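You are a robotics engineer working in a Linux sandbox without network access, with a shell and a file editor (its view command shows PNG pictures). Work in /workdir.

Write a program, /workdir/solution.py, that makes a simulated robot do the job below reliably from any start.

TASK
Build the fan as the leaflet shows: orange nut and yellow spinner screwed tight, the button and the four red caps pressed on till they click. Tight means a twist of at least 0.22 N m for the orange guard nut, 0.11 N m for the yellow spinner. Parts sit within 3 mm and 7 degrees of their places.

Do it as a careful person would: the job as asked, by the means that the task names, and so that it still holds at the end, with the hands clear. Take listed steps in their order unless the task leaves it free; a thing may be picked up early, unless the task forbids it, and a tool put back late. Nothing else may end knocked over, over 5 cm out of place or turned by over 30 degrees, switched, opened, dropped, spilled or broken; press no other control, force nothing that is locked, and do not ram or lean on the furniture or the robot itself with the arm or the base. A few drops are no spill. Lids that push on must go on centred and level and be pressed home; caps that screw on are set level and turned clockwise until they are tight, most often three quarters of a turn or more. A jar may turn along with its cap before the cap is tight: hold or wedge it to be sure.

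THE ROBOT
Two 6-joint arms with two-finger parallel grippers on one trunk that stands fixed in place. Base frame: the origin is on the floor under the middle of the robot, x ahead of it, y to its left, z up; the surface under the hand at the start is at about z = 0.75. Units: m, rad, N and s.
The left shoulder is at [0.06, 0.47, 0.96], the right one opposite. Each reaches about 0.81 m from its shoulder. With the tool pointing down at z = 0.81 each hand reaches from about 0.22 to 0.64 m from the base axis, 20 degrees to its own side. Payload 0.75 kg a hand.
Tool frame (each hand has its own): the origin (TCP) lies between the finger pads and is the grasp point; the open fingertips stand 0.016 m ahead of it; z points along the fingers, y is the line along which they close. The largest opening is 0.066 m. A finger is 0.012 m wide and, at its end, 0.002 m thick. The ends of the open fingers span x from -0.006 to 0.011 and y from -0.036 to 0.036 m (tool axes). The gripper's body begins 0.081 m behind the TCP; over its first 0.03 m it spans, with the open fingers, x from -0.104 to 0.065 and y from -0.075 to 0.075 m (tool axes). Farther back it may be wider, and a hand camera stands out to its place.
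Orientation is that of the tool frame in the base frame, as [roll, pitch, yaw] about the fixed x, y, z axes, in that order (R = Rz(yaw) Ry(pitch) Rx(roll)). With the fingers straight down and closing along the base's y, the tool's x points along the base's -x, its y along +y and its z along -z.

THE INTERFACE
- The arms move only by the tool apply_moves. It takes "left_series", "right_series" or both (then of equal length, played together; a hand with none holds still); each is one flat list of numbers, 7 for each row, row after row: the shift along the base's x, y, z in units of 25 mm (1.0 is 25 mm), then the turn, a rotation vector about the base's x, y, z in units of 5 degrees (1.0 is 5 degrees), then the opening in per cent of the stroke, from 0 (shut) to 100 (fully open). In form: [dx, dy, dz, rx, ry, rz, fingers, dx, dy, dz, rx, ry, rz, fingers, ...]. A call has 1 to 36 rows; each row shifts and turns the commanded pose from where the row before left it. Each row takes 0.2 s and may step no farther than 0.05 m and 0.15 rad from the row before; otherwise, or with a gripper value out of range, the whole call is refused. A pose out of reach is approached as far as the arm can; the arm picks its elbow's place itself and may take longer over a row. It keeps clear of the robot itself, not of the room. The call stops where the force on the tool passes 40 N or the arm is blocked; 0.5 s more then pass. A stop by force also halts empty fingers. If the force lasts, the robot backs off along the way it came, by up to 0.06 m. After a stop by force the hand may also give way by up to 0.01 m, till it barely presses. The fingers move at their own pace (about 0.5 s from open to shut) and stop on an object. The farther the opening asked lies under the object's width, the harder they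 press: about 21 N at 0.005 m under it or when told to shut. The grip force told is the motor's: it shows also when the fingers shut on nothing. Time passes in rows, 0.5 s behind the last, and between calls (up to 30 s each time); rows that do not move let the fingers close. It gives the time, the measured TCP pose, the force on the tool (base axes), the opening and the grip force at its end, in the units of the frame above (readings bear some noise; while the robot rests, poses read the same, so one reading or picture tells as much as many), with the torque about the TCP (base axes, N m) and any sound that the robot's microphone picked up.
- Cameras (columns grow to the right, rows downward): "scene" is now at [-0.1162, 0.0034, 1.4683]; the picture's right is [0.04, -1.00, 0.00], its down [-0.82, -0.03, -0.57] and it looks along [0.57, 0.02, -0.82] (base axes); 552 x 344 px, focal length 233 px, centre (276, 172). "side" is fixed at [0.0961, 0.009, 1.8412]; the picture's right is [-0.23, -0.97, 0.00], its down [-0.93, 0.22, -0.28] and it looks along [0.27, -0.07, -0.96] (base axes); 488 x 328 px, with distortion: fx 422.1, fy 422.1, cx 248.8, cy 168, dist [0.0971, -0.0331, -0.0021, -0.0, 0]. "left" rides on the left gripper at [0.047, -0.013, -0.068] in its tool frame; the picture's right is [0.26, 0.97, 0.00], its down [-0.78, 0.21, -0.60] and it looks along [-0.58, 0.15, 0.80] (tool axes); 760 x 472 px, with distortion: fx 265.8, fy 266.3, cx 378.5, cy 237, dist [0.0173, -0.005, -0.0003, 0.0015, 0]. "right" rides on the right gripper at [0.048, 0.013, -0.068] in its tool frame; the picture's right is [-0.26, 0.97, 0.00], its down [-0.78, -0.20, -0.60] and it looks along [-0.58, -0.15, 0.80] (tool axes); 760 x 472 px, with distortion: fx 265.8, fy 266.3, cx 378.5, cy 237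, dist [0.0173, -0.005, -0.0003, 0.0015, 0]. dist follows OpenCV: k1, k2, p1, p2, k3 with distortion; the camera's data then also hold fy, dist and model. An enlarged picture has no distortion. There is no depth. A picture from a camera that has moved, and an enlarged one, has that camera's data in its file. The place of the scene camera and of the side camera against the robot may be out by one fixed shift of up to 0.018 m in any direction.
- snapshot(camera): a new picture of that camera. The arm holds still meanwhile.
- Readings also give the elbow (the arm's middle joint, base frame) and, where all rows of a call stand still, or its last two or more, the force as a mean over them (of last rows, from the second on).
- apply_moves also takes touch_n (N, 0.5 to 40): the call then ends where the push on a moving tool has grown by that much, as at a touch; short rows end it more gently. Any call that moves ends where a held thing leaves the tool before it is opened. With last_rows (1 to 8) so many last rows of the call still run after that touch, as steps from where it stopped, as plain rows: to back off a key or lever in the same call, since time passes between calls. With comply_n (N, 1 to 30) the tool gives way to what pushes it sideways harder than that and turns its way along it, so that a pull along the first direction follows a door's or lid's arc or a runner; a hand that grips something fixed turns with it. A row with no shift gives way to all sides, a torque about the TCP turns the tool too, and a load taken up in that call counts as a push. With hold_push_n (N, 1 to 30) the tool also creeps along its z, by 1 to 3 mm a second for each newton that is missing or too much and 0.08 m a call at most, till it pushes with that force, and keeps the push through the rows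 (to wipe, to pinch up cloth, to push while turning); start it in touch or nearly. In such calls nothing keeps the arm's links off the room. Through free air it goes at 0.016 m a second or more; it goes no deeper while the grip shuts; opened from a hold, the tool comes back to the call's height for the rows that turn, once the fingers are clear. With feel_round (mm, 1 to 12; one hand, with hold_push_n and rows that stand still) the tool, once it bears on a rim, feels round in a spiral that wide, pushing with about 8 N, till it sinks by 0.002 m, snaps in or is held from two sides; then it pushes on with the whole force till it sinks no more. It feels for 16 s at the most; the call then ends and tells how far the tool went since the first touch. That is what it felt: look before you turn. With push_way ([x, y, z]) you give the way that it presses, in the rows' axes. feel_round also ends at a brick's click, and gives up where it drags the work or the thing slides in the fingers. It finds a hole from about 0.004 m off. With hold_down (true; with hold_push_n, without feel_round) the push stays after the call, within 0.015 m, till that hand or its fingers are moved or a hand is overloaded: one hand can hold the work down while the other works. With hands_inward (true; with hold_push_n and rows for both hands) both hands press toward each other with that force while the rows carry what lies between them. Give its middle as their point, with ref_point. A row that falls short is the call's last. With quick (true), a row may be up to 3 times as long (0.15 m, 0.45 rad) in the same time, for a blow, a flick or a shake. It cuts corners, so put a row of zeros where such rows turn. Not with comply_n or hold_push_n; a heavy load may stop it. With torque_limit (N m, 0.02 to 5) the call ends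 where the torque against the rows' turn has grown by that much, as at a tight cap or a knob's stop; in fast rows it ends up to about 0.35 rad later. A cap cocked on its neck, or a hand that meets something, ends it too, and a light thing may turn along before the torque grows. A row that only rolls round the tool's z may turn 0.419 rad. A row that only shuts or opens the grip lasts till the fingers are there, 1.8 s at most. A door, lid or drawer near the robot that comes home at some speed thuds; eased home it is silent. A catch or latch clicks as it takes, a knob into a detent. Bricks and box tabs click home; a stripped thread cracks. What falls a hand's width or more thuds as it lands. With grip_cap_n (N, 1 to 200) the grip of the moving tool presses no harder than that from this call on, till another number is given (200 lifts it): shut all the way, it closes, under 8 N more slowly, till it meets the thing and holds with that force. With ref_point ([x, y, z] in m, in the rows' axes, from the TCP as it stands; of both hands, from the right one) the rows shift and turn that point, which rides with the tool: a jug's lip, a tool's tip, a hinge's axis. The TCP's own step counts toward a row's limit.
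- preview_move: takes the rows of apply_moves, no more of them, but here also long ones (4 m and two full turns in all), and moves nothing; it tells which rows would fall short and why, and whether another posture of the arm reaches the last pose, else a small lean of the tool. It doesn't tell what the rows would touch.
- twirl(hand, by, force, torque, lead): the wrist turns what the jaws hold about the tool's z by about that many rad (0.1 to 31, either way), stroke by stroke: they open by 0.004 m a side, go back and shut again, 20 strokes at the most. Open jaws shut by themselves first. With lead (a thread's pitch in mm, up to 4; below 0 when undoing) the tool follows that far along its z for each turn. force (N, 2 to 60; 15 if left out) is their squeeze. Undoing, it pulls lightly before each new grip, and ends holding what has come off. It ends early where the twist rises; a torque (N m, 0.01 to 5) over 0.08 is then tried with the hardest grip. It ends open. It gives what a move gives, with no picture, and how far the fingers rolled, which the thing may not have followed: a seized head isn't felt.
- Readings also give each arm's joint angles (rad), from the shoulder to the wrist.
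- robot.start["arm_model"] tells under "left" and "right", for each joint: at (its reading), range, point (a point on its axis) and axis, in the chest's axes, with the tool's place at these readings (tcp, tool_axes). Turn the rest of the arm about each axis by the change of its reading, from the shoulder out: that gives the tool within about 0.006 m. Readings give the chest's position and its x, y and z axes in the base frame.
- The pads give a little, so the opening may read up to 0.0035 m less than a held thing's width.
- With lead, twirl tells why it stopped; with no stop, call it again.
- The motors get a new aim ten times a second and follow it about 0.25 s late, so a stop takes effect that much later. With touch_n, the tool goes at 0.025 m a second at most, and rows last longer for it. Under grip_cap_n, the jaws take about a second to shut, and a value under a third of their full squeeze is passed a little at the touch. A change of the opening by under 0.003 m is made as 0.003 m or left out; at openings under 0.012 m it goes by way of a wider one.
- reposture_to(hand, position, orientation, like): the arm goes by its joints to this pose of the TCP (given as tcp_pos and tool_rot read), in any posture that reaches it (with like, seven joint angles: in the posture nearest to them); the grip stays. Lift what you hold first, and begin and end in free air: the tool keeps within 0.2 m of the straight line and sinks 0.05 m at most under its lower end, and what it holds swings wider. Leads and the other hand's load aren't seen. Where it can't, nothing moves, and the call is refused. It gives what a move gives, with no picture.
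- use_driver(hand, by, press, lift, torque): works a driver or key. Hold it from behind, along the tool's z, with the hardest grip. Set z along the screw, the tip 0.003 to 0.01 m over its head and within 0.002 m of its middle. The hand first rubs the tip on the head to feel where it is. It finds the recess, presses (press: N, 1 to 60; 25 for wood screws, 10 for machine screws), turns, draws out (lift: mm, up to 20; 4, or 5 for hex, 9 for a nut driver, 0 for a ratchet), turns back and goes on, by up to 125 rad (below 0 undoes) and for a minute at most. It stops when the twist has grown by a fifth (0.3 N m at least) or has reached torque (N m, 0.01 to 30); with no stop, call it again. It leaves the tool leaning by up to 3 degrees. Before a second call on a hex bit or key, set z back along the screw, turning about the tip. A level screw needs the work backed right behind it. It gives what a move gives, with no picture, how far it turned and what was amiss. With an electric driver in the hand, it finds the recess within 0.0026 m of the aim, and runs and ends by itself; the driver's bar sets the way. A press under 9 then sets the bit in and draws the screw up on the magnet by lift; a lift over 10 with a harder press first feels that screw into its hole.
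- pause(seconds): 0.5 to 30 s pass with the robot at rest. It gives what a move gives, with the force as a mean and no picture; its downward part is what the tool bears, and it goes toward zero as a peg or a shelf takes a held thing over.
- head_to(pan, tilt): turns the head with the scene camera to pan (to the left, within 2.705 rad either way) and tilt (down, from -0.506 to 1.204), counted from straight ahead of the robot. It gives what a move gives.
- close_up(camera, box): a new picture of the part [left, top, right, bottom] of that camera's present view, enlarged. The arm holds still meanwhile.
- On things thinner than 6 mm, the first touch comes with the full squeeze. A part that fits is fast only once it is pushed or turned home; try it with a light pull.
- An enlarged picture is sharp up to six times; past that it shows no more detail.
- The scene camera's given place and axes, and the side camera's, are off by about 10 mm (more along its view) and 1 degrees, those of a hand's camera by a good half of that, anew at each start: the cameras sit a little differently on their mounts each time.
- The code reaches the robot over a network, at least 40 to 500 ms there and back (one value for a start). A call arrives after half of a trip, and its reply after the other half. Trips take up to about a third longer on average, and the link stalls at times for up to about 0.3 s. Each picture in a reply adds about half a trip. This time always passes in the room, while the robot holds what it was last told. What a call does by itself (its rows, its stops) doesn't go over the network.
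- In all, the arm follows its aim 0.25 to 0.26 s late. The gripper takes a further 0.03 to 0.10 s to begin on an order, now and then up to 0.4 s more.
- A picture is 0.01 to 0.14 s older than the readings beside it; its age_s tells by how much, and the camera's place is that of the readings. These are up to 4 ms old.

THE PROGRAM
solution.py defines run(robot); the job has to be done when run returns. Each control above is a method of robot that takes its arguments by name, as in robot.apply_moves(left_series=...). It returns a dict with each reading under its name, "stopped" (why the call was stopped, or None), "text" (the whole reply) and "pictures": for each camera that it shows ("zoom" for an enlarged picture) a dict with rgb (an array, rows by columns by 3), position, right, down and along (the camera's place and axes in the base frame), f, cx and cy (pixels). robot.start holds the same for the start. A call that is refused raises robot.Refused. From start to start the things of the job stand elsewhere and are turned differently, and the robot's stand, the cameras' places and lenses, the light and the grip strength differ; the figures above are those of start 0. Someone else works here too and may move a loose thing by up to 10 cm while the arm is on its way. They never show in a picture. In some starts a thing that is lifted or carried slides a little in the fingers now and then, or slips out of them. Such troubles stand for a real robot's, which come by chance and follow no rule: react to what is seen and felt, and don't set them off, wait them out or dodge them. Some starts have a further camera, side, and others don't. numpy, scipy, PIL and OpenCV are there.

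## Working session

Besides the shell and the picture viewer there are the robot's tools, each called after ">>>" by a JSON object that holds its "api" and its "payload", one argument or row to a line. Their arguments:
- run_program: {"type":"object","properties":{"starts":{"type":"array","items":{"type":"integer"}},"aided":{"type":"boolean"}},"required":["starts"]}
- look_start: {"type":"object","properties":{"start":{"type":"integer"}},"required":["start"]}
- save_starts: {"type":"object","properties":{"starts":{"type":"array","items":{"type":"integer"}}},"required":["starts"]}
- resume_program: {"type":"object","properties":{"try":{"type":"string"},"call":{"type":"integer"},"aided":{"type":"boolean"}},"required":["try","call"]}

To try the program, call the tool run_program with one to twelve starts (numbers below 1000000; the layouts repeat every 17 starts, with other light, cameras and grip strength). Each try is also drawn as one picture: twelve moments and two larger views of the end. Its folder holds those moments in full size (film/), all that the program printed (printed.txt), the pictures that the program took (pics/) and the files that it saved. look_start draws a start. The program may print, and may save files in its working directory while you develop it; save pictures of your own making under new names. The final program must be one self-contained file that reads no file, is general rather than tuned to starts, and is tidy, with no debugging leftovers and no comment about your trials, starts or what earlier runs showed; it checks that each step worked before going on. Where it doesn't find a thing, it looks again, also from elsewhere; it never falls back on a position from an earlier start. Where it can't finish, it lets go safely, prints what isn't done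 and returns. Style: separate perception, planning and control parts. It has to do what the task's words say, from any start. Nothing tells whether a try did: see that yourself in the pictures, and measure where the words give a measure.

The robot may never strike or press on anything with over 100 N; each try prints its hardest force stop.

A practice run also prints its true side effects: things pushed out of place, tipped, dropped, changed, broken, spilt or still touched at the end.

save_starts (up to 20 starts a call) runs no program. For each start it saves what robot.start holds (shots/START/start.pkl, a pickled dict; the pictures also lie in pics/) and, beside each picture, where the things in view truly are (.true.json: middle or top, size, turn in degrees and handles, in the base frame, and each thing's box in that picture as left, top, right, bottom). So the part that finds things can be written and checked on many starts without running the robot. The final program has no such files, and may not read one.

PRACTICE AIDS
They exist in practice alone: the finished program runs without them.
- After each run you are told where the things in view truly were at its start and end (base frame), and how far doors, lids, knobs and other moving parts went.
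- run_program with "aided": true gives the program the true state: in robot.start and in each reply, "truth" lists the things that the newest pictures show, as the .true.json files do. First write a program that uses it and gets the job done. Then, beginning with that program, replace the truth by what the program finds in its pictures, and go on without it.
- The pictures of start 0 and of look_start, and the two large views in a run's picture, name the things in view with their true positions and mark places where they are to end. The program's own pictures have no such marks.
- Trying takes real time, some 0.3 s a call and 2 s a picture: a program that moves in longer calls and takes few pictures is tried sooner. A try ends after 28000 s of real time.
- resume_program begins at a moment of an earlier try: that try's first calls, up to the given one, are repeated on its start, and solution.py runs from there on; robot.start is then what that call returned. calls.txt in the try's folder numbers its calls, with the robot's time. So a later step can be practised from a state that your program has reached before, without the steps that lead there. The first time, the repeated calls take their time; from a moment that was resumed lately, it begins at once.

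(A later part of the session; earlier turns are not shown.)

>>> {"api": "run_program", "payload": {
  "starts": [71,72,73,74,75,76,77,78,79,80,81,82],
  "aided": true
}}

```text
start 71: the program ran to its end; ended at 1060 s after 768 calls; force stops 0; side effects: none; picture: runs/072_start71/film.png
truly, at the start (base frame, m): fan foot with motor middle [0.504, 0.065, 0.835], turned -90.0 degrees; rear guard middle [0.548, 0.363, 0.785], turned -90.0 degrees; blue propeller middle [0.418, 0.218, 0.771], turned -90.0 degrees; front guard middle [0.572, -0.277, 0.785], turned 94.0 degrees; black push button middle [0.355, 0.096, 0.766], turned -53.0 degrees; orange guard nut middle [0.626, -0.085, 0.764], turned -125.0 degrees; yellow spinner middle [0.375, -0.058, 0.768], turned -64.0 degrees; red guard cap middle [0.329, -0.35, 0.759], turned -158.0 degrees; red guard cap middle [0.355, -0.191, 0.766], turned -153.0 degrees; red guard cap middle [0.442, -0.319, 0.766], turned 178.0 degrees; red guard cap middle [0.399, -0.313, 0.766], turned 8.0 degrees; fan parts board middle [0.494, 0.063, 0.754], turned -90.0 degrees
truly, at the end (base frame, m): fan foot with motor middle [0.378, -0.042, 0.835], turned -118.0 degrees; rear guard middle [0.403, -0.056, 0.879], turned 152.0 degrees; blue propeller middle [0.404, -0.056, 0.888], turned -30.0 degrees; front guard middle [0.403, -0.056, 0.922], turned 62.0 degrees; black push button middle [0.316, -0.01, 0.786], turned -139.0 degrees; orange guard nut middle [0.404, -0.057, 0.862], turned -168.0 degrees; yellow spinner middle [0.403, -0.056, 0.913], turned -24.0 degrees; red guard cap middle [0.497, -0.027, 0.908], turned 27.0 degrees; red guard cap middle [0.374, 0.038, 0.906], turned -120.0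 degrees; red guard cap middle [0.308, -0.085, 0.906], turned -177.0 degrees; red guard cap middle [0.432, -0.151, 0.908], turned 85.0 degrees; clothes peg jaw middle [0.55, -0.629, 0.86], turned to -0.0 degrees (shut 0.0, open 18.0); clothes peg middle [0.561, -0.629, 0.86], turned -89.0 degrees; clothes peg jaw middle [0.589, -0.629, 0.86], turned to -0.0 degrees (shut 0.0, open 18.0); clothes peg middle [0.599, -0.629, 0.86], turned -92.0 degrees; clothes peg jaw middle [0.582, -0.715, 0.86], turned to -0.0 degrees (shut 0.0, open 18.0)
truly, parts that move: clothes peg jaw turns from 0 (shut) to 18 (open) degrees: -0 at the start, -0 to -0 on the way, -0 at the end; clothes peg jaw turns from 0 (shut) to 18 (open) degrees: -0 at the start, -0 to -0 on the way, -0 at the end; clothes peg jaw turns from 0 (shut) to 18 (open) degrees: -0 at the start, -0 to -0 on the way, -0 at the end; tumble dryer water tank slides from 0 (shut) to 200 (open) mm: 0 at the start, 0 to 0 on the way, 0 at the end; clothes peg jaw turns from 0 (shut) to 18 (open) degrees: -0 at the start, -0 to -0 on the way, -0 at the end; clothes peg jaw turns from 0 (shut) to 18 (open) degrees: -0 at the start, -0 to -0 on the way, -0 at the end; clothes peg jaw turns from 0 (shut) to 18 (open) degrees: -0 at the start, -0 to -0 on the way, -0 at the end
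768 The fan is built.
calls 768 cpu 114 wall 1426

start 72: the program ran to its end; ended at 1370 s after 843 calls; force stops 0; side effects: none; picture: runs/072_start72/film.png
truly, at the start (base frame, m): fan foot with motor middle [0.537, 0.087, 0.835], turned 96.0 degrees; rear guard middle [0.496, 0.5, 0.785], turned -175.0 degrees; blue propeller middle [0.37, 0.265, 0.771], turned -90.0 degrees; front guard middle [0.51, -0.21, 0.785], turned 144.0 degrees; black push button middle [0.282, -0.082, 0.763], turned 0.0 degrees; orange guard nut middle [0.543, -0.03, 0.764], turned -18.0 degrees; yellow spinner middle [0.306, 0.034, 0.768], turned 176.0 degrees; red guard cap middle [0.359, 0.158, 0.766], turned -150.0 degrees; red guard cap middle [0.306, -0.304, 0.758], turned -12.0 degrees; red guard cap middle [0.324, -0.145, 0.766], turned -147.0 degrees; red guard cap middle [0.35, -0.323, 0.759], turned -161.0 degrees; fan parts board middle [0.445, 0.11, 0.754], turned -90.0 degrees
truly, at the end (base frame, m): fan foot with motor middle [0.381, 0.047, 0.835], turned 41.0 degrees; rear guard middle [0.363, 0.07, 0.88], turned 131.0 degrees; blue propeller middle [0.363, 0.07, 0.888], turned -152.0 degrees; front guard middle [0.364, 0.071, 0.922], turned -139.0 degrees; black push button middle [0.428, -0.006, 0.788], turned -130.0 degrees; orange guard nut middle [0.363, 0.07, 0.862], turned 30.0 degrees; yellow spinner middle [0.363, 0.07, 0.913], turned 56.0 degrees; red guard cap middle [0.462, 0.064, 0.908], turned -113.0 degrees; red guard cap middle [0.357, -0.029, 0.908], turned -32.0 degrees; red guard cap middle [0.37, 0.169, 0.908], turned -176.0 degrees; red guard cap middle [0.264, 0.076, 0.908], turned 20.0 degrees; clothes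 peg jaw middle [0.5, -0.579, 0.86], turned to -0.0 degrees (shut 0.0, open 18.0); clothes peg middle [0.511, -0.579, 0.86], turned -89.0 degrees; clothes peg jaw middle [0.538, -0.579, 0.86], turned to -0.0 degrees (shut 0.0, open 18.0); clothes peg middle [0.499, -0.668, 0.86], turned -85.0 degrees; clothes peg middle [0.549, -0.579, 0.86], turned -92.0 degrees
truly, parts that move: clothes peg jaw turns from 0 (shut) to 18 (open) degrees: -0 at the start, -0 to -0 on the way, -0 at the end; clothes peg jaw turns from 0 (shut) to 18 (open) degrees: -0 at the start, -0 to -0 on the way, -0 at the end; clothes peg jaw turns from 0 (shut) to 18 (open) degrees: -0 at the start, -0 to -0 on the way, -0 at the end; clothes peg jaw turns from 0 (shut) to 18 (open) degrees: -0 at the start, -0 to -0 on the way, -0 at the end; clothes peg jaw turns from 0 (shut) to 18 (open) degrees: -0 at the start, -0 to -0 on the way, -0 at the end; clothes peg jaw turns from 0 (shut) to 18 (open) degrees: -0 at the start, -0 to -0 on the way, -0 at the end; clothes peg jaw turns from 0 (shut) to 18 (open) degrees: -0 at the start, -0 to -0 on the way, -0 at the end; tumble dryer water tank slides from 0 (shut) to 200 (open) mm: 0 at the start, 0 to 0 on the way, 0 at the end
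135 Setback: the spinner is not where it was.
843 The fan is built.
calls 843 cpu 154 wall 1718

start 73: the program ran to its end; ended at 1167 s after 805 calls; force stops 0; side effects: none; picture: runs/072_start73/film.png
truly, at the start (base frame, m): fan foot with motor middle [0.53, 0.045, 0.835], turned -88.0 degrees; rear guard middle [0.6, 0.36, 0.785], turned -90.0 degrees; blue propeller middle [0.47, 0.215, 0.771], turned -90.0 degrees; front guard middle [0.6, -0.24, 0.785], turned -90.0 degrees; black push button middle [0.412, -0.086, 0.766], turned 163.0 degrees; orange guard nut middle [0.67, -0.108, 0.764], turned 105.0 degrees; yellow spinner middle [0.572, -0.115, 0.768], turned -73.0 degrees; red guard cap middle [0.396, -0.299, 0.766], turned 127.0 degrees; red guard cap middle [0.439, -0.306, 0.766], turned 59.0 degrees; red guard cap middle [0.486, -0.261, 0.766], turned -147.0 degrees; red guard cap middle [0.474, -0.204, 0.766], turned 80.0 degrees; fan parts board middle [0.545, 0.06, 0.754], turned -90.0 degrees
truly, at the end (base frame, m): fan foot with motor middle [0.426, -0.083, 0.834], turned -115.0 degrees; rear guard middle [0.451, -0.096, 0.879], turned -115.0 degrees; blue propeller middle [0.451, -0.097, 0.888], turned 110.0 degrees; front guard middle [0.451, -0.096, 0.922], turned -25.0 degrees; black push button middle [0.362, -0.055, 0.786], turned -175.0 degrees; orange guard nut middle [0.452, -0.097, 0.862], turned -9.0 degrees; yellow spinner middle [0.451, -0.097, 0.913], turned 26.0 degrees; red guard cap middle [0.484, -0.19, 0.908], turned -125.0 degrees; red guard cap middle [0.358, -0.129, 0.906], turned 79.0 degrees; red guard cap middle [0.544, -0.063, 0.908], turned 128.0 degrees; red guard cap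 middle [0.418, -0.003, 0.906], turned 99.0 degrees; clothes peg middle [0.611, -0.629, 0.86], turned -89.0 degrees; clothes peg jaw middle [0.638, -0.629, 0.86], turned to -0.0 degrees (shut 0.0, open 18.0); clothes peg middle [0.649, -0.629, 0.86], turned -92.0 degrees; clothes peg jaw middle [0.632, -0.715, 0.86], turned to -0.0 degrees (shut 0.0, open 18.0)
truly, parts that move: clothes peg jaw turns from 0 (shut) to 18 (open) degrees: -0 at the start, -0 to -0 on the way, -0 at the end; clothes peg jaw turns from 0 (shut) to 18 (open) degrees: -0 at the start, -0 to -0 on the way, -0 at the end; clothes peg jaw turns from 0 (shut) to 18 (open) degrees: -0 at the start, -0 to -0 on the way, -0 at the end; tumble dryer water tank slides from 0 (shut) to 200 (open) mm: 0 at the start, 0 to 0 on the way, 0 at the end; clothes peg jaw turns from 0 (shut) to 18 (open) degrees: -0 at the start, -0 to -0 on the way, -0 at the end; clothes peg jaw turns from 0 (shut) to 18 (open) degrees: -0 at the start, -0 to -0 on the way, -0 at the end; clothes peg jaw turns from 0 (shut) to 18 (open) degrees: -0 at the start, -0 to -0 on the way, -0 at the end
805 The fan is built.
calls 805 cpu 194 wall 1603

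start 74: the program ran to its end; ended at 1051 s after 730 calls; force stops 0; side effects: none; picture: runs/072_start74/film.png
truly, at the start (base frame, m): fan foot with motor middle [0.456, -0.039, 0.835], turned -90.0 degrees; rear guard middle [0.544, 0.177, 0.785], turned 1.0 degrees; blue propeller middle [0.37, 0.115, 0.771], turned -90.0 degrees; front guard middle [0.473, -0.449, 0.785], turned -76.0 degrees; black push button middle [0.296, -0.074, 0.766], turned 90.0 degrees; orange guard nut middle [0.515, -0.185, 0.764], turned -90.0 degrees; yellow spinner middle [0.3, -0.12, 0.768], turned 160.0 degrees; red guard cap middle [0.302, -0.23, 0.766], turned -114.0 degrees; red guard cap middle [0.424, -0.306, 0.766], turned -49.0 degrees; red guard cap middle [0.306, -0.434, 0.766], turned 41.0 degrees; red guard cap middle [0.315, -0.476, 0.759], turned -70.0 degrees; fan parts board middle [0.445, -0.04, 0.754], turned -90.0 degrees; clothes peg jaw middle [0.5, -0.729, 0.86], turned to -0.0 degrees (shut 0.0, open 18.0); clothes peg middle [0.511, -0.729, 0.86], turned -89.0 degrees; clothes peg jaw middle [0.538, -0.729, 0.86], turned to -0.0 degrees (shut 0.0, open 18.0); clothes peg middle [0.549, -0.729, 0.86], turned -92.0 degrees
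truly, at the end (base frame, m): fan foot with motor middle [0.424, -0.138, 0.835], turned -86.0 degrees; rear guard middle [0.453, -0.137, 0.88], turned 4.0 degrees; blue propeller middle [0.453, -0.137, 0.888], turned -104.0 degrees; front guard middle [0.453, -0.137, 0.922], turned 4.0 degrees; black push button middle [0.354, -0.144, 0.788], turned 161.0 degrees; orange guard nut middle [0.453, -0.137, 0.862], turned -157.0 degrees; yellow spinner middle [0.453, -0.137, 0.913], turned -141.0 degrees; red guard cap middle [0.378, -0.072, 0.908], turned -169.0 degrees; red guard cap middle [0.518, -0.062, 0.908], turned -96.0 degrees; red guard cap middle [0.388, -0.211, 0.908], turned 70.0 degrees; red guard cap middle [0.528, -0.202, 0.908], turned -112.0 degrees; clothes peg jaw middle [0.5, -0.729, 0.86], turned to -0.0 degrees (shut 0.0, open 18.0); clothes peg middle [0.511, -0.729, 0.86], turned -89.0 degrees; clothes peg jaw middle [0.538, -0.729, 0.86], turned to -0.0 degrees (shut 0.0, open 18.0); clothes peg middle [0.549, -0.729, 0.86], turned -92.0 degrees; clothes peg jaw middle [0.583, -0.73, 0.86], turned to -0.0 degrees (shut 0.0, open 18.0)
truly, parts that move: clothes peg jaw turns from 0 (shut) to 18 (open) degrees: -0 at the start, -0 to -0 on the way, -0 at the end; clothes peg jaw turns from 0 (shut) to 18 (open) degrees: -0 at the start, -0 to -0 on the way, -0 at the end; clothes peg jaw turns from 0 (shut) to 18 (open) degrees: -0 at the start, -0 to -0 on the way, -0 at the end; tumble dryer water tank slides from 0 (shut) to 200 (open) mm: 0 at the start, 0 to 0 on the way, 0 at the end; clothes peg jaw turns from 0 (shut) to 18 (open) degrees: -0 at the start, -0 to -0 on the way, -0 at the end; clothes peg jaw turns from 0 (shut) to 18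 (open) degrees: -0 at the start, -0 to -0 on the way, -0 at the end
216 Setback: the rear guard is not on its seat.
730 The fan is built.
calls 730 cpu 122 wall 1409

start 75: the program ran to its end; ended at 1270 s after 944 calls; force stops 0; side effects: none; picture: runs/072_start75/film.png
truly, at the start (base frame, m): fan foot with motor middle [0.486, 0.095, 0.835], turned 82.0 degrees; rear guard middle [0.55, 0.41, 0.785], turned -90.0 degrees; blue propeller middle [0.42, 0.265, 0.771], turned -90.0 degrees; front guard middle [0.621, -0.241, 0.784], turned -127.0 degrees; black push button middle [0.466, -0.029, 0.766], turned -123.0 degrees; orange guard nut middle [0.586, -0.041, 0.764], turned -114.0 degrees; yellow spinner middle [0.378, -0.093, 0.768], turned 105.0 degrees; red guard cap middle [0.346, -0.211, 0.766], turned -108.0 degrees; red guard cap middle [0.376, -0.31, 0.758], turned -5.0 degrees; red guard cap middle [0.47, -0.122, 0.766], turned -161.0 degrees; red guard cap middle [0.437, -0.265, 0.766], turned 79.0 degrees; fan parts board middle [0.495, 0.11, 0.754], turned -90.0 degrees
truly, at the end (base frame, m): fan foot with motor middle [0.43, -0.094, 0.835], turned 59.0 degrees; rear guard middle [0.406, -0.077, 0.88], turned -121.0 degrees; blue propeller middle [0.405, -0.077, 0.888], turned 120.0 degrees; front guard middle [0.405, -0.078, 0.922], turned -121.0 degrees; black push button middle [0.491, -0.129, 0.788], turned -162.0 degrees; orange guard nut middle [0.405, -0.077, 0.862], turned -55.0 degrees; yellow spinner middle [0.405, -0.077, 0.913], turned 93.0 degrees; red guard cap middle [0.31, -0.101, 0.908], turned 168.0 degrees; red guard cap middle [0.43, -0.173, 0.908], turned 101.0 degrees; red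 guard cap middle [0.382, 0.019, 0.908], turned 166.0 degrees; red guard cap middle [0.502, -0.053, 0.908], turned -41.0 degrees; clothes peg jaw middle [0.55, -0.579, 0.86], turned to -0.0 degrees (shut 0.0, open 18.0); clothes peg middle [0.561, -0.579, 0.86], turned -89.0 degrees; clothes peg jaw middle [0.588, -0.579, 0.86], turned to -0.0 degrees (shut 0.0, open 18.0); clothes peg middle [0.599, -0.579, 0.86], turned -92.0 degrees; clothes peg jaw middle [0.582, -0.665, 0.86], turned to -0.0 degrees (shut 0.0, open 18.0)
truly, parts that move: clothes peg jaw turns from 0 (shut) to 18 (open) degrees: -0 at the start, -0 to -0 on the way, -0 at the end; clothes peg jaw turns from 0 (shut) to 18 (open) degrees: -0 at the start, -0 to -0 on the way, -0 at the end; clothes peg jaw turns from 0 (shut) to 18 (open) degrees: -0 at the start, -0 to -0 on the way, -0 at the end; clothes peg jaw turns from 0 (shut) to 18 (open) degrees: -0 at the start, -0 to -0 on the way, -0 at the end; clothes peg jaw turns from 0 (shut) to 18 (open) degrees: -0 at the start, -0 to -0 on the way, -0 at the end; clothes peg jaw turns from 0 (shut) to 18 (open) degrees: -0 at the start, -0 to -0 on the way, -0 at the end; clothes peg jaw turns from 0 (shut) to 18 (open) degrees: -0 at the start, -0 to -0 on the way, -0 at the end; tumble dryer water tank slides from 0 (shut) to 200 (open) mm: 0 at the start, 0 to 0 on the way, 0 at the end
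73 Setback: the cap is not where it was.
329 Setback: the rear guard is not on its seat.
944 The fan is built.
calls 944 cpu 300 wall 1904

start 76: the program ran to its end; ended at 1531 s after 994 calls; force stops 0; side effects: none; picture: runs/072_start76/film.png
truly, at the start (base frame, m): fan foot with motor middle [0.555, 0.012, 0.835], turned -90.0 degrees; rear guard middle [0.599, 0.362, 0.785], turned 86.0 degrees; blue propeller middle [0.47, 0.165, 0.771], turned -90.0 degrees; front guard middle [0.636, -0.345, 0.785], turned 18.0 degrees; black push button middle [0.497, -0.133, 0.766], turned 62.0 degrees; orange guard nut middle [0.615, -0.135, 0.764], turned -90.0 degrees; yellow spinner middle [0.431, -0.159, 0.768], turned 33.0 degrees; red guard cap middle [0.563, -0.173, 0.766], turned 161.0 degrees; red guard cap middle [0.409, -0.264, 0.766], turned -122.0 degrees; red guard cap middle [0.401, -0.23, 0.766], turned -170.0 degrees; red guard cap middle [0.464, -0.384, 0.766], turned 78.0 degrees; fan parts board middle [0.545, 0.01, 0.754], turned -90.0 degrees
truly, at the end (base frame, m): fan foot with motor middle [0.445, -0.085, 0.835], turned -140.0 degrees; rear guard middle [0.463, -0.109, 0.88], turned -50.0 degrees; blue propeller middle [0.463, -0.109, 0.888], turned -27.0 degrees; front guard middle [0.462, -0.108, 0.922], turned 40.0 degrees; black push button middle [0.398, -0.032, 0.788], turned -21.0 degrees; orange guard nut middle [0.463, -0.108, 0.862], turned -65.0 degrees; yellow spinner middle [0.463, -0.108, 0.913], turned -161.0 degrees; red guard cap middle [0.454, -0.207, 0.908], turned -117.0 degrees; red guard cap middle [0.561, -0.117, 0.908], turned 159.0 degrees; red guard cap middle [0.471,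 -0.01, 0.908], turned 153.0 degrees; red guard cap middle [0.364, -0.1, 0.908], turned 57.0 degrees; clothes peg jaw middle [0.6, -0.679, 0.86], turned to -0.0 degrees (shut 0.0, open 18.0); clothes peg middle [0.611, -0.679, 0.86], turned -89.0 degrees; clothes peg jaw middle [0.639, -0.679, 0.86], turned to -0.0 degrees (shut 0.0, open 18.0)
truly, parts that move: clothes peg jaw turns from 0 (shut) to 18 (open) degrees: -0 at the start, -0 to -0 on the way, -0 at the end; clothes peg jaw turns from 0 (shut) to 18 (open) degrees: -0 at the start, -0 to -0 on the way, -0 at the end; clothes peg jaw turns from 0 (shut) to 18 (open) degrees: -0 at the start, -0 to -0 on the way, -0 at the end; tumble dryer water tank slides from 0 (shut) to 200 (open) mm: 0 at the start, 0 to 0 on the way, 0 at the end; clothes peg jaw turns from 0 (shut) to 18 (open) degrees: -0 at the start, -0 to -0 on the way, -0 at the end
543 Setback: the spinner has tipped in the fingers.
621 Setback: the spinner has tipped in the fingers.
994 The fan is built.
calls 994 cpu 152 wall 1783

start 77: the program ran to its end; ended at 815 s after 397 calls; force stops 0; side effects: none; picture: runs/072_start77/film.png
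truly, at the start (base frame, m): fan foot with motor middle [0.456, -0.039, 0.835], turned -90.0 degrees; rear guard middle [0.5, 0.26, 0.785], turned -90.0 degrees; blue propeller middle [0.37, 0.115, 0.771], turned -90.0 degrees; front guard middle [0.564, -0.386, 0.785], turned 29.0 degrees; black push button middle [0.292, -0.006, 0.766], turned -169.0 degrees; orange guard nut middle [0.586, -0.182, 0.764], turned 124.0 degrees; yellow spinner middle [0.294, -0.114, 0.768], turned -51.0 degrees; red guard cap middle [0.295, -0.411, 0.766], turned 100.0 degrees; red guard cap middle [0.38, -0.399, 0.766], turned 116.0 degrees; red guard cap middle [0.395, -0.482, 0.759], turned -45.0 degrees; red guard cap middle [0.339, -0.426, 0.766], turned -139.0 degrees; fan parts board middle [0.445, -0.04, 0.754], turned -90.0 degrees; desk fan leaflet middle [0.764, 0.003, 0.883], turned -92.0 degrees
truly, at the end (base frame, m): fan foot with motor middle [0.416, -0.099, 0.835], turned -108.0 degrees; rear guard middle [0.481, 0.183, 0.788], turned 85.0 degrees; blue propeller middle [0.37, 0.112, 0.773], turned -86.0 degrees; front guard middle [0.564, -0.386, 0.784], turned 29.0 degrees; black push button middle [0.348, -0.079, 0.788], turned -91.0 degrees; orange guard nut middle [0.406, -0.293, 0.764], turned -25.0 degrees; yellow spinner middle [0.294, -0.114, 0.768], turned -51.0 degrees; red guard cap middle [0.295, -0.411, 0.766], turned 100.0 degrees; red guard cap middle [0.38, -0.399, 0.766], turned 116.0 degrees; red guard cap middle [0.395, -0.482, 0.759], turned -45.0 degrees; red guard cap middle [0.339, -0.426, 0.766], turned -139.0 degrees; fan parts board middle [0.445, -0.04, 0.754], turned -90.0 degrees; desk fan leaflet middle [0.764, 0.003, 0.883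], turned -92.0 degrees; clothes peg middle [0.511, -0.729, 0.86], turned -89.0 degrees; clothes peg jaw middle [0.538, -0.729, 0.86], turned to -0.0 degrees (shut 0.0, open 18.0); clothes peg middle [0.549, -0.729, 0.86], turned -92.0 degrees
truly, parts that move: clothes peg jaw turns from 0 (shut) to 18 (open) degrees: -0 at the start, -0 to -0 on the way, -0 at the end; clothes peg jaw turns from 0 (shut) to 18 (open) degrees: -0 at the start, -0 to -0 on the way, -0 at the end; clothes peg jaw turns from 0 (shut) to 18 (open) degrees: -0 at the start, -0 to -0 on the way, -0 at the end; clothes peg jaw turns from 0 (shut) to 18 (open) degrees: -0 at the start, -0 to -0 on the way, -0 at the end; clothes peg jaw turns from 0 (shut) to 18 (open) degrees: -0 at the start, -0 to -0 on the way, -0 at the end; tumble dryer water tank slides from 0 (shut) to 200 (open) mm: 0 at the start, 0 to 0 on the way, 0 at the end; clothes peg jaw turns from 0 (shut) to 18 (open) degrees: -0 at the start, -0 to -0 on the way, -0 at the end
180 Setback: the fan is not where it was.
216 Setback: the fan is not where it was.
254 Setback: the fan is not where it was.
292 Setback: the fan is not where it was.
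301 Setback: the left arm stopped: stopped in row 19 (left hand): the held thing left the tool; the commanded pose is now the measured one.
320 Setback: the fan is not where it was.
359 Setback: the fan is not where it was.
397 Setback: the left arm stopped: stopped in row 16 (left hand): the held thing left the tool; the commanded pose is now the measured one.
halted
calls 397 cpu 114 wall 1074

start 78: the program ran to its end; ended at 1254 s after 833 calls; force stops 0; side effects: none; picture: runs/072_start78/film.png
truly, at the start (base frame, m): fan foot with motor middle [0.506, 0.111, 0.835], turned -90.0 degrees; rear guard middle [0.55, 0.41, 0.785], turned -90.0 degrees; blue propeller middle [0.373, 0.34, 0.771], turned 178.0 degrees; front guard middle [0.609, -0.223, 0.785], turned -73.0 degrees; black push button middle [0.343, 0.067, 0.766], turned -127.0 degrees; orange guard nut middle [0.595, -0.046, 0.764], turned -45.0 degrees; yellow spinner middle [0.342, -0.088, 0.768], turned -134.0 degrees; red guard cap middle [0.443, -0.089, 0.766], turned -66.0 degrees; red guard cap middle [0.366, -0.184, 0.766], turned 38.0 degrees; red guard cap middle [0.418, -0.182, 0.766], turned -7.0 degrees; red guard cap middle [0.41, -0.282, 0.766], turned 75.0 degrees; fan parts board middle [0.495, 0.11, 0.754], turned -90.0 degrees
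truly, at the end (base frame, m): fan foot with motor middle [0.397, -0.039, 0.835], turned -126.0 degrees; rear guard middle [0.42, -0.058, 0.88], turned -128.0 degrees; blue propeller middle [0.42, -0.058, 0.888], turned -126.0 degrees; front guard middle [0.419, -0.058, 0.922], turned -38.0 degrees; black push button middle [0.339, 0.001, 0.788], turned 120.0 degrees; orange guard nut middle [0.42, -0.058, 0.862], turned 7.0 degrees; yellow spinner middle [0.42, -0.058, 0.913], turned 80.0 degrees; red guard cap middle [0.432, -0.156, 0.908], turned 47.0 degrees; red guard cap middle [0.518, -0.046, 0.908], turned -132.0 degrees; red guard cap middle [0.407, 0.04, 0.908], turned -145.0 degrees; red guard cap middle [0.321, -0.07, 0.908], turned 66.0 degrees; clothes peg jaw middle [0.55, -0.579, 0.86], turned to -0.0 degrees (shut 0.0, open 18.0); clothes peg middle [0.561, -0.579, 0.86], turned -89.0 degrees; clothes peg middle [0.549, -0.668, 0.86], turned -85.0 degrees; clothes peg jaw middle [0.588, -0.579, 0.86], turned to -0.0 degrees (shut 0.0, open 18.0); clothes peg middle [0.599, -0.579, 0.86], turned -92.0 degrees
truly, parts that move: clothes peg jaw turns from 0 (shut) to 18 (open) degrees: -0 at the start, -0 to -0 on the way, -0 at the end; tumble dryer water tank slides from 0 (shut) to 200 (open) mm: 0 at the start, 0 to 0 on the way, 0 at the end; clothes peg jaw turns from 0 (shut) to 18 (open) degrees: -0 at the start, -0 to -0 on the way, -0 at the end; clothes peg jaw turns from 0 (shut) to 18 (open) degrees: -0 at the start, -0 to -0 on the way, -0 at the end; clothes peg jaw turns from 0 (shut) to 18 (open) degrees: -0 at the start, -0 to -0 on the way, -0 at the end; clothes peg jaw turns from 0 (shut) to 18 (open) degrees: -0 at the start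, -0 to -0 on the way, -0 at the end; clothes peg jaw turns from 0 (shut) to 18 (open) degrees: -0 at the start, -0 to -0 on the way, -0 at the end
833 The fan is built.
calls 833 cpu 334 wall 1866

start 79: the program ran to its end; ended at 1081 s after 784 calls; force stops 0; side effects: none; picture: runs/072_start79/film.png
truly, at the start (base frame, m): fan foot with motor middle [0.527, 0.018, 0.835], turned 179.0 degrees; rear guard middle [0.5, 0.31, 0.785], turned -90.0 degrees; blue propeller middle [0.37, 0.165, 0.771], turned -90.0 degrees; front guard middle [0.554, -0.361, 0.784], turned 114.0 degrees; black push button middle [0.281, -0.171, 0.763], turned 16.0 degrees; orange guard nut middle [0.517, -0.181, 0.764], turned -88.0 degrees; yellow spinner middle [0.292, -0.013, 0.768], turned -148.0 degrees; red guard cap middle [0.377, -0.054, 0.766], turned 64.0 degrees; red guard cap middle [0.305, -0.223, 0.766], turned -11.0 degrees; red guard cap middle [0.395, -0.236, 0.766], turned -117.0 degrees; red guard cap middle [0.301, -0.316, 0.766], turned -54.0 degrees; fan parts board middle [0.445, 0.01, 0.754], turned -90.0 degrees
truly, at the end (base frame, m): fan foot with motor middle [0.353, -0.038, 0.835], turned -149.0 degrees; rear guard middle [0.367, -0.064, 0.88], turned -59.0 degrees; blue propeller middle [0.367, -0.064, 0.888], turned -28.0 degrees; front guard middle [0.366, -0.065, 0.922], turned -149.0 degrees; black push button middle [0.316, 0.022, 0.788], turned 128.0 degrees; orange guard nut middle [0.367, -0.064, 0.862], turned -52.0 degrees; yellow spinner middle [0.367, -0.064, 0.913], turned 174.0 degrees; red guard cap middle [0.271, -0.04, 0.908], turned 11.0 degrees; red guard cap middle [0.392, 0.032, 0.908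], turned -10.0 degrees; red guard cap middle [0.463, -0.089, 0.908], turned 106.0 degrees; red guard cap middle [0.342, -0.16, 0.908], turned -7.0 degrees; clothes peg jaw middle [0.5, -0.679, 0.86], turned to -0.0 degrees (shut 0.0, open 18.0); clothes peg middle [0.511, -0.679, 0.86], turned -89.0 degrees; clothes peg jaw middle [0.538, -0.679, 0.86], turned to -0.0 degrees (shut 0.0, open 18.0); clothes peg middle [0.549, -0.679, 0.86], turned -92.0 degrees; clothes peg jaw middle [0.488, -0.769, 0.86], turned to -0.0 degrees (shut 0.0, open 18.0)
truly, parts that move: clothes peg jaw turns from 0 (shut) to 18 (open) degrees: -0 at the start, -0 to -0 on the way, -0 at the end; clothes peg jaw turns from 0 (shut) to 18 (open) degrees: -0 at the start, -0 to -0 on the way, -0 at the end; clothes peg jaw turns from 0 (shut) to 18 (open) degrees: -0 at the start, -0 to -0 on the way, -0 at the end; clothes peg jaw turns from 0 (shut) to 18 (open) degrees: -0 at the start, -0 to -0 on the way, -0 at the end; clothes peg jaw turns from 0 (shut) to 18 (open) degrees: -0 at the start, -0 to -0 on the way, -0 at the end
784 The fan is built.
calls 784 cpu 137 wall 1486

start 80: the program ran to its end; ended at 1113 s after 736 calls; force stops 0; side effects: none; picture: runs/072_start80/film.png
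truly, at the start (base frame, m): fan foot with motor middle [0.537, 0.164, 0.835], turned -90.0 degrees; rear guard middle [0.5, 0.46, 0.785], turned -90.0 degrees; blue propeller middle [0.37, 0.315, 0.771], turned -90.0 degrees; front guard middle [0.548, -0.225, 0.784], turned 32.0 degrees; black push button middle [0.298, -0.019, 0.766], turned 140.0 degrees; orange guard nut middle [0.544, -0.009, 0.764], turned -71.0 degrees; yellow spinner middle [0.358, 0.002, 0.768], turned 33.0 degrees; red guard cap middle [0.34, 0.091, 0.766], turned -11.0 degrees; red guard cap middle [0.302, -0.165, 0.766], turned -111.0 degrees; red guard cap middle [0.322, -0.228, 0.766], turned 70.0 degrees; red guard cap middle [0.369, -0.103, 0.766], turned 162.0 degrees; fan parts board middle [0.445, 0.16, 0.754], turned -90.0 degrees; desk fan leaflet middle [0.762, 0.182, 0.883], turned -86.0 degrees
truly, at the end (base frame, m): fan foot with motor middle [0.355, 0.088, 0.835], turned -55.0 degrees; rear guard middle [0.38, 0.104, 0.88], turned -145.0 degrees; blue propeller middle [0.38, 0.104, 0.888], turned -128.0 degrees; front guard middle [0.38, 0.104, 0.922], turned 125.0 degrees; black push button middle [0.298, 0.047, 0.788], turned -178.0 degrees; orange guard nut middle [0.38, 0.104, 0.862], turned 176.0 degrees; yellow spinner middle [0.38, 0.104, 0.913], turned 39.0 degrees; red guard cap middle [0.363, 0.006, 0.908], turned -47.0 degrees; red guard cap middle [0.398, 0.201, 0.908], turned -134.0 degrees; red guard cap middle [0.283, 0.121, 0.908], turned -131.0 degrees; red guard cap middle [0.478, 0.086, 0.908], turned 167.0 degrees; clothes peg jaw middle [0.5, -0.529, 0.86], turned to -0.0 degrees (shut 0.0, open 18.0); clothes peg middle [0.511, -0.529,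 0.86], turned -89.0 degrees; clothes peg middle [0.499, -0.618, 0.86], turned -85.0 degrees; clothes peg jaw middle [0.538, -0.529, 0.86], turned to -0.0 degrees (shut 0.0, open 18.0); clothes peg middle [0.549, -0.529, 0.86], turned -92.0 degrees
truly, parts that move: clothes peg jaw turns from 0 (shut) to 18 (open) degrees: -0 at the start, -0 to -0 on the way, -0 at the end; clothes peg jaw turns from 0 (shut) to 18 (open) degrees: -0 at the start, -0 to -0 on the way, -0 at the end; clothes peg jaw turns from 0 (shut) to 18 (open) degrees: -0 at the start, -0 to -0 on the way, -0 at the end; clothes peg jaw turns from 0 (shut) to 18 (open) degrees: -0 at the start, -0 to -0 on the way, -0 at the end; clothes peg jaw turns from 0 (shut) to 18 (open) degrees: -0 at the start, -0 to -0 on the way, -0 at the end; clothes peg jaw turns from 0 (shut) to 18 (open) degrees: -0 at the start, -0 to -0 on the way, -0 at the end; tumble dryer water tank slides from 0 (shut) to 200 (open) mm: 0 at the start, 0 to 0 on the way, 0 at the end
736 The fan is built.
calls 736 cpu 147 wall 1528

start 81: the program ran to its end; ended at 1258 s after 895 calls; force stops 0; side effects: none; picture: runs/072_start81/film.png
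truly, at the start (base frame, m): fan foot with motor middle [0.456, 0.161, 0.835], turned -90.0 degrees; rear guard middle [0.5, 0.46, 0.785], turned -90.0 degrees; blue propeller middle [0.37, 0.315, 0.771], turned -90.0 degrees; front guard middle [0.52, -0.147, 0.785], turned 100.0 degrees; black push button middle [0.301, -0.046, 0.766], turned 148.0 degrees; orange guard nut middle [0.558, 0.009, 0.764], turned 4.0 degrees; yellow spinner middle [0.298, 0.194, 0.768], turned 65.0 degrees; red guard cap middle [0.431, -0.013, 0.766], turned 4.0 degrees; red guard cap middle [0.379, -0.075, 0.766], turned -42.0 degrees; red guard cap middle [0.365, -0.186, 0.766], turned -137.0 degrees; red guard cap middle [0.333, -0.271, 0.759], turned -74.0 degrees; fan parts board middle [0.445, 0.16, 0.754], turned -90.0 degrees
truly, at the end (base frame, m): fan foot with motor middle [0.331, -0.041, 0.835], turned -130.0 degrees; rear guard middle [0.352, -0.061, 0.88], turned 140.0 degrees; blue propeller middle [0.353, -0.061, 0.888], turned -34.0 degrees; front guard middle [0.352, -0.061, 0.922], turned 50.0 degrees; black push button middle [0.276, 0.003, 0.788], turned -40.0 degrees; orange guard nut middle [0.353, -0.061, 0.862], turned -110.0 degrees; yellow spinner middle [0.353, -0.061, 0.913], turned 114.0 degrees; red guard cap middle [0.343, 0.038, 0.908], turned 107.0 degrees; red guard cap middle [0.361, -0.16, 0.908], turned -41.0 degrees; red guard cap middle [0.451, -0.052, 0.908], turned -160.0 degrees; red guard cap middle [0.254, -0.07, 0.908], turned -69.0 degrees; clothes peg jaw middle [0.5, -0.529, 0.86], turned to -0.0 degrees (shut 0.0, open 18.0); clothes peg middle [0.511, -0.529, 0.86], turned -89.0 degrees; clothes peg middle [0.499, -0.618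, 0.86], turned -85.0 degrees; clothes peg jaw middle [0.538, -0.529, 0.86], turned to -0.0 degrees (shut 0.0, open 18.0); clothes peg middle [0.549, -0.529, 0.86], turned -92.0 degrees
truly, parts that move: tumble dryer water tank slides from 0 (shut) to 200 (open) mm: 0 at the start, 0 to 0 on the way, 0 at the end; clothes peg jaw turns from 0 (shut) to 18 (open) degrees: -0 at the start, -0 to -0 on the way, -0 at the end; clothes peg jaw turns from 0 (shut) to 18 (open) degrees: -0 at the start, -0 to -0 on the way, -0 at the end; clothes peg jaw turns from 0 (shut) to 18 (open) degrees: -0 at the start, -0 to -0 on the way, -0 at the end; clothes peg jaw turns from 0 (shut) to 18 (open) degrees: -0 at the start, -0 to -0 on the way, -0 at the end; clothes peg jaw turns from 0 (shut) to 18 (open) degrees: -0 at the start, -0 to -0 on the way, -0 at the end; clothes peg jaw turns from 0 (shut) to 18 (open) degrees: -0 at the start, -0 to -0 on the way, -0 at the end
286 Setback: the rear guard is not on its seat.
641 Setback: the right hand finds no free way.
895 The fan is built.
calls 895 cpu 171 wall 1661

start 82: the program ran to its end; ended at 1384 s after 876 calls; force stops 0; side effects: none; picture: runs/072_start82/film.png
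truly, at the start (base frame, m): fan foot with motor middle [0.456, 0.111, 0.835], turned -90.0 degrees; rear guard middle [0.498, 0.49, 0.785], turned -170.0 degrees; blue propeller middle [0.453, 0.288, 0.771], turned -164.0 degrees; front guard middle [0.534, -0.271, 0.784], turned -152.0 degrees; black push button middle [0.417, -0.074, 0.766], turned 16.0 degrees; orange guard nut middle [0.582, -0.105, 0.764], turned -153.0 degrees; yellow spinner middle [0.353, -0.067, 0.768], turned 25.0 degrees; red guard cap middle [0.299, -0.149, 0.766], turned 30.0 degrees; red guard cap middle [0.477, -0.12, 0.766], turned -101.0 degrees; red guard cap middle [0.512, -0.111, 0.766], turned 90.0 degrees; red guard cap middle [0.329, -0.263, 0.766], turned -45.0 degrees; fan parts board middle [0.445, 0.11, 0.754], turned -90.0 degrees
truly, at the end (base frame, m): fan foot with motor middle [0.355, 0.116, 0.835], turned -150.0 degrees; rear guard middle [0.369, 0.091, 0.88], turned 120.0 degrees; blue propeller middle [0.369, 0.09, 0.888], turned 163.0 degrees; front guard middle [0.369, 0.09, 0.922], turned 120.0 degrees; black push button middle [0.318, 0.176, 0.788], turned 24.0 degrees; orange guard nut middle [0.368, 0.09, 0.862], turned -173.0 degrees; yellow spinner middle [0.368, 0.09, 0.913], turned -13.0 degrees; red guard cap middle [0.273, 0.116, 0.908], turned -141.0 degrees; red guard cap middle [0.464, 0.065, 0.908], turned -86.0 degrees; red guard cap middle [0.343, -0.005, 0.908], turned 136.0 degrees; red guard cap middle [0.394, 0.186, 0.908], turned -135.0 degrees; clothes peg jaw middle [0.5, -0.579, 0.86], turned to -0.0 degrees (shut 0.0, open 18.0); clothes peg middle [0.511, -0.579, 0.86], turned -89.0 degrees; clothes peg jaw middle [0.538,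 -0.579, 0.86], turned to -0.0 degrees (shut 0.0, open 18.0); clothes peg middle [0.499, -0.668, 0.86], turned -85.0 degrees; clothes peg middle [0.549, -0.579, 0.86], turned -92.0 degrees
truly, parts that move: clothes peg jaw turns from 0 (shut) to 18 (open) degrees: -0 at the start, -0 to -0 on the way, -0 at the end; clothes peg jaw turns from 0 (shut) to 18 (open) degrees: -0 at the start, -0 to -0 on the way, -0 at the end; clothes peg jaw turns from 0 (shut) to 18 (open) degrees: -0 at the start, -0 to -0 on the way, -0 at the end; clothes peg jaw turns from 0 (shut) to 18 (open) degrees: -0 at the start, -0 to -0 on the way, -0 at the end; clothes peg jaw turns from 0 (shut) to 18 (open) degrees: -0 at the start, -0 to -0 on the way, -0 at the end; clothes peg jaw turns from 0 (shut) to 18 (open) degrees: -0 at the start, -0 to -0 on the way, -0 at the end; tumble dryer water tank slides from 0 (shut) to 200 (open) mm: 0 at the start, 0 to 0 on the way, 0 at the end
510 Setback: the front guard cannot be brought to its seat as it lies in the hand.
518 Setback: the front guard has slipped out of the fingers.
628 Setback: the cap has tipped in the fingers.
876 The fan is built.
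calls 876 cpu 162 wall 1683
```

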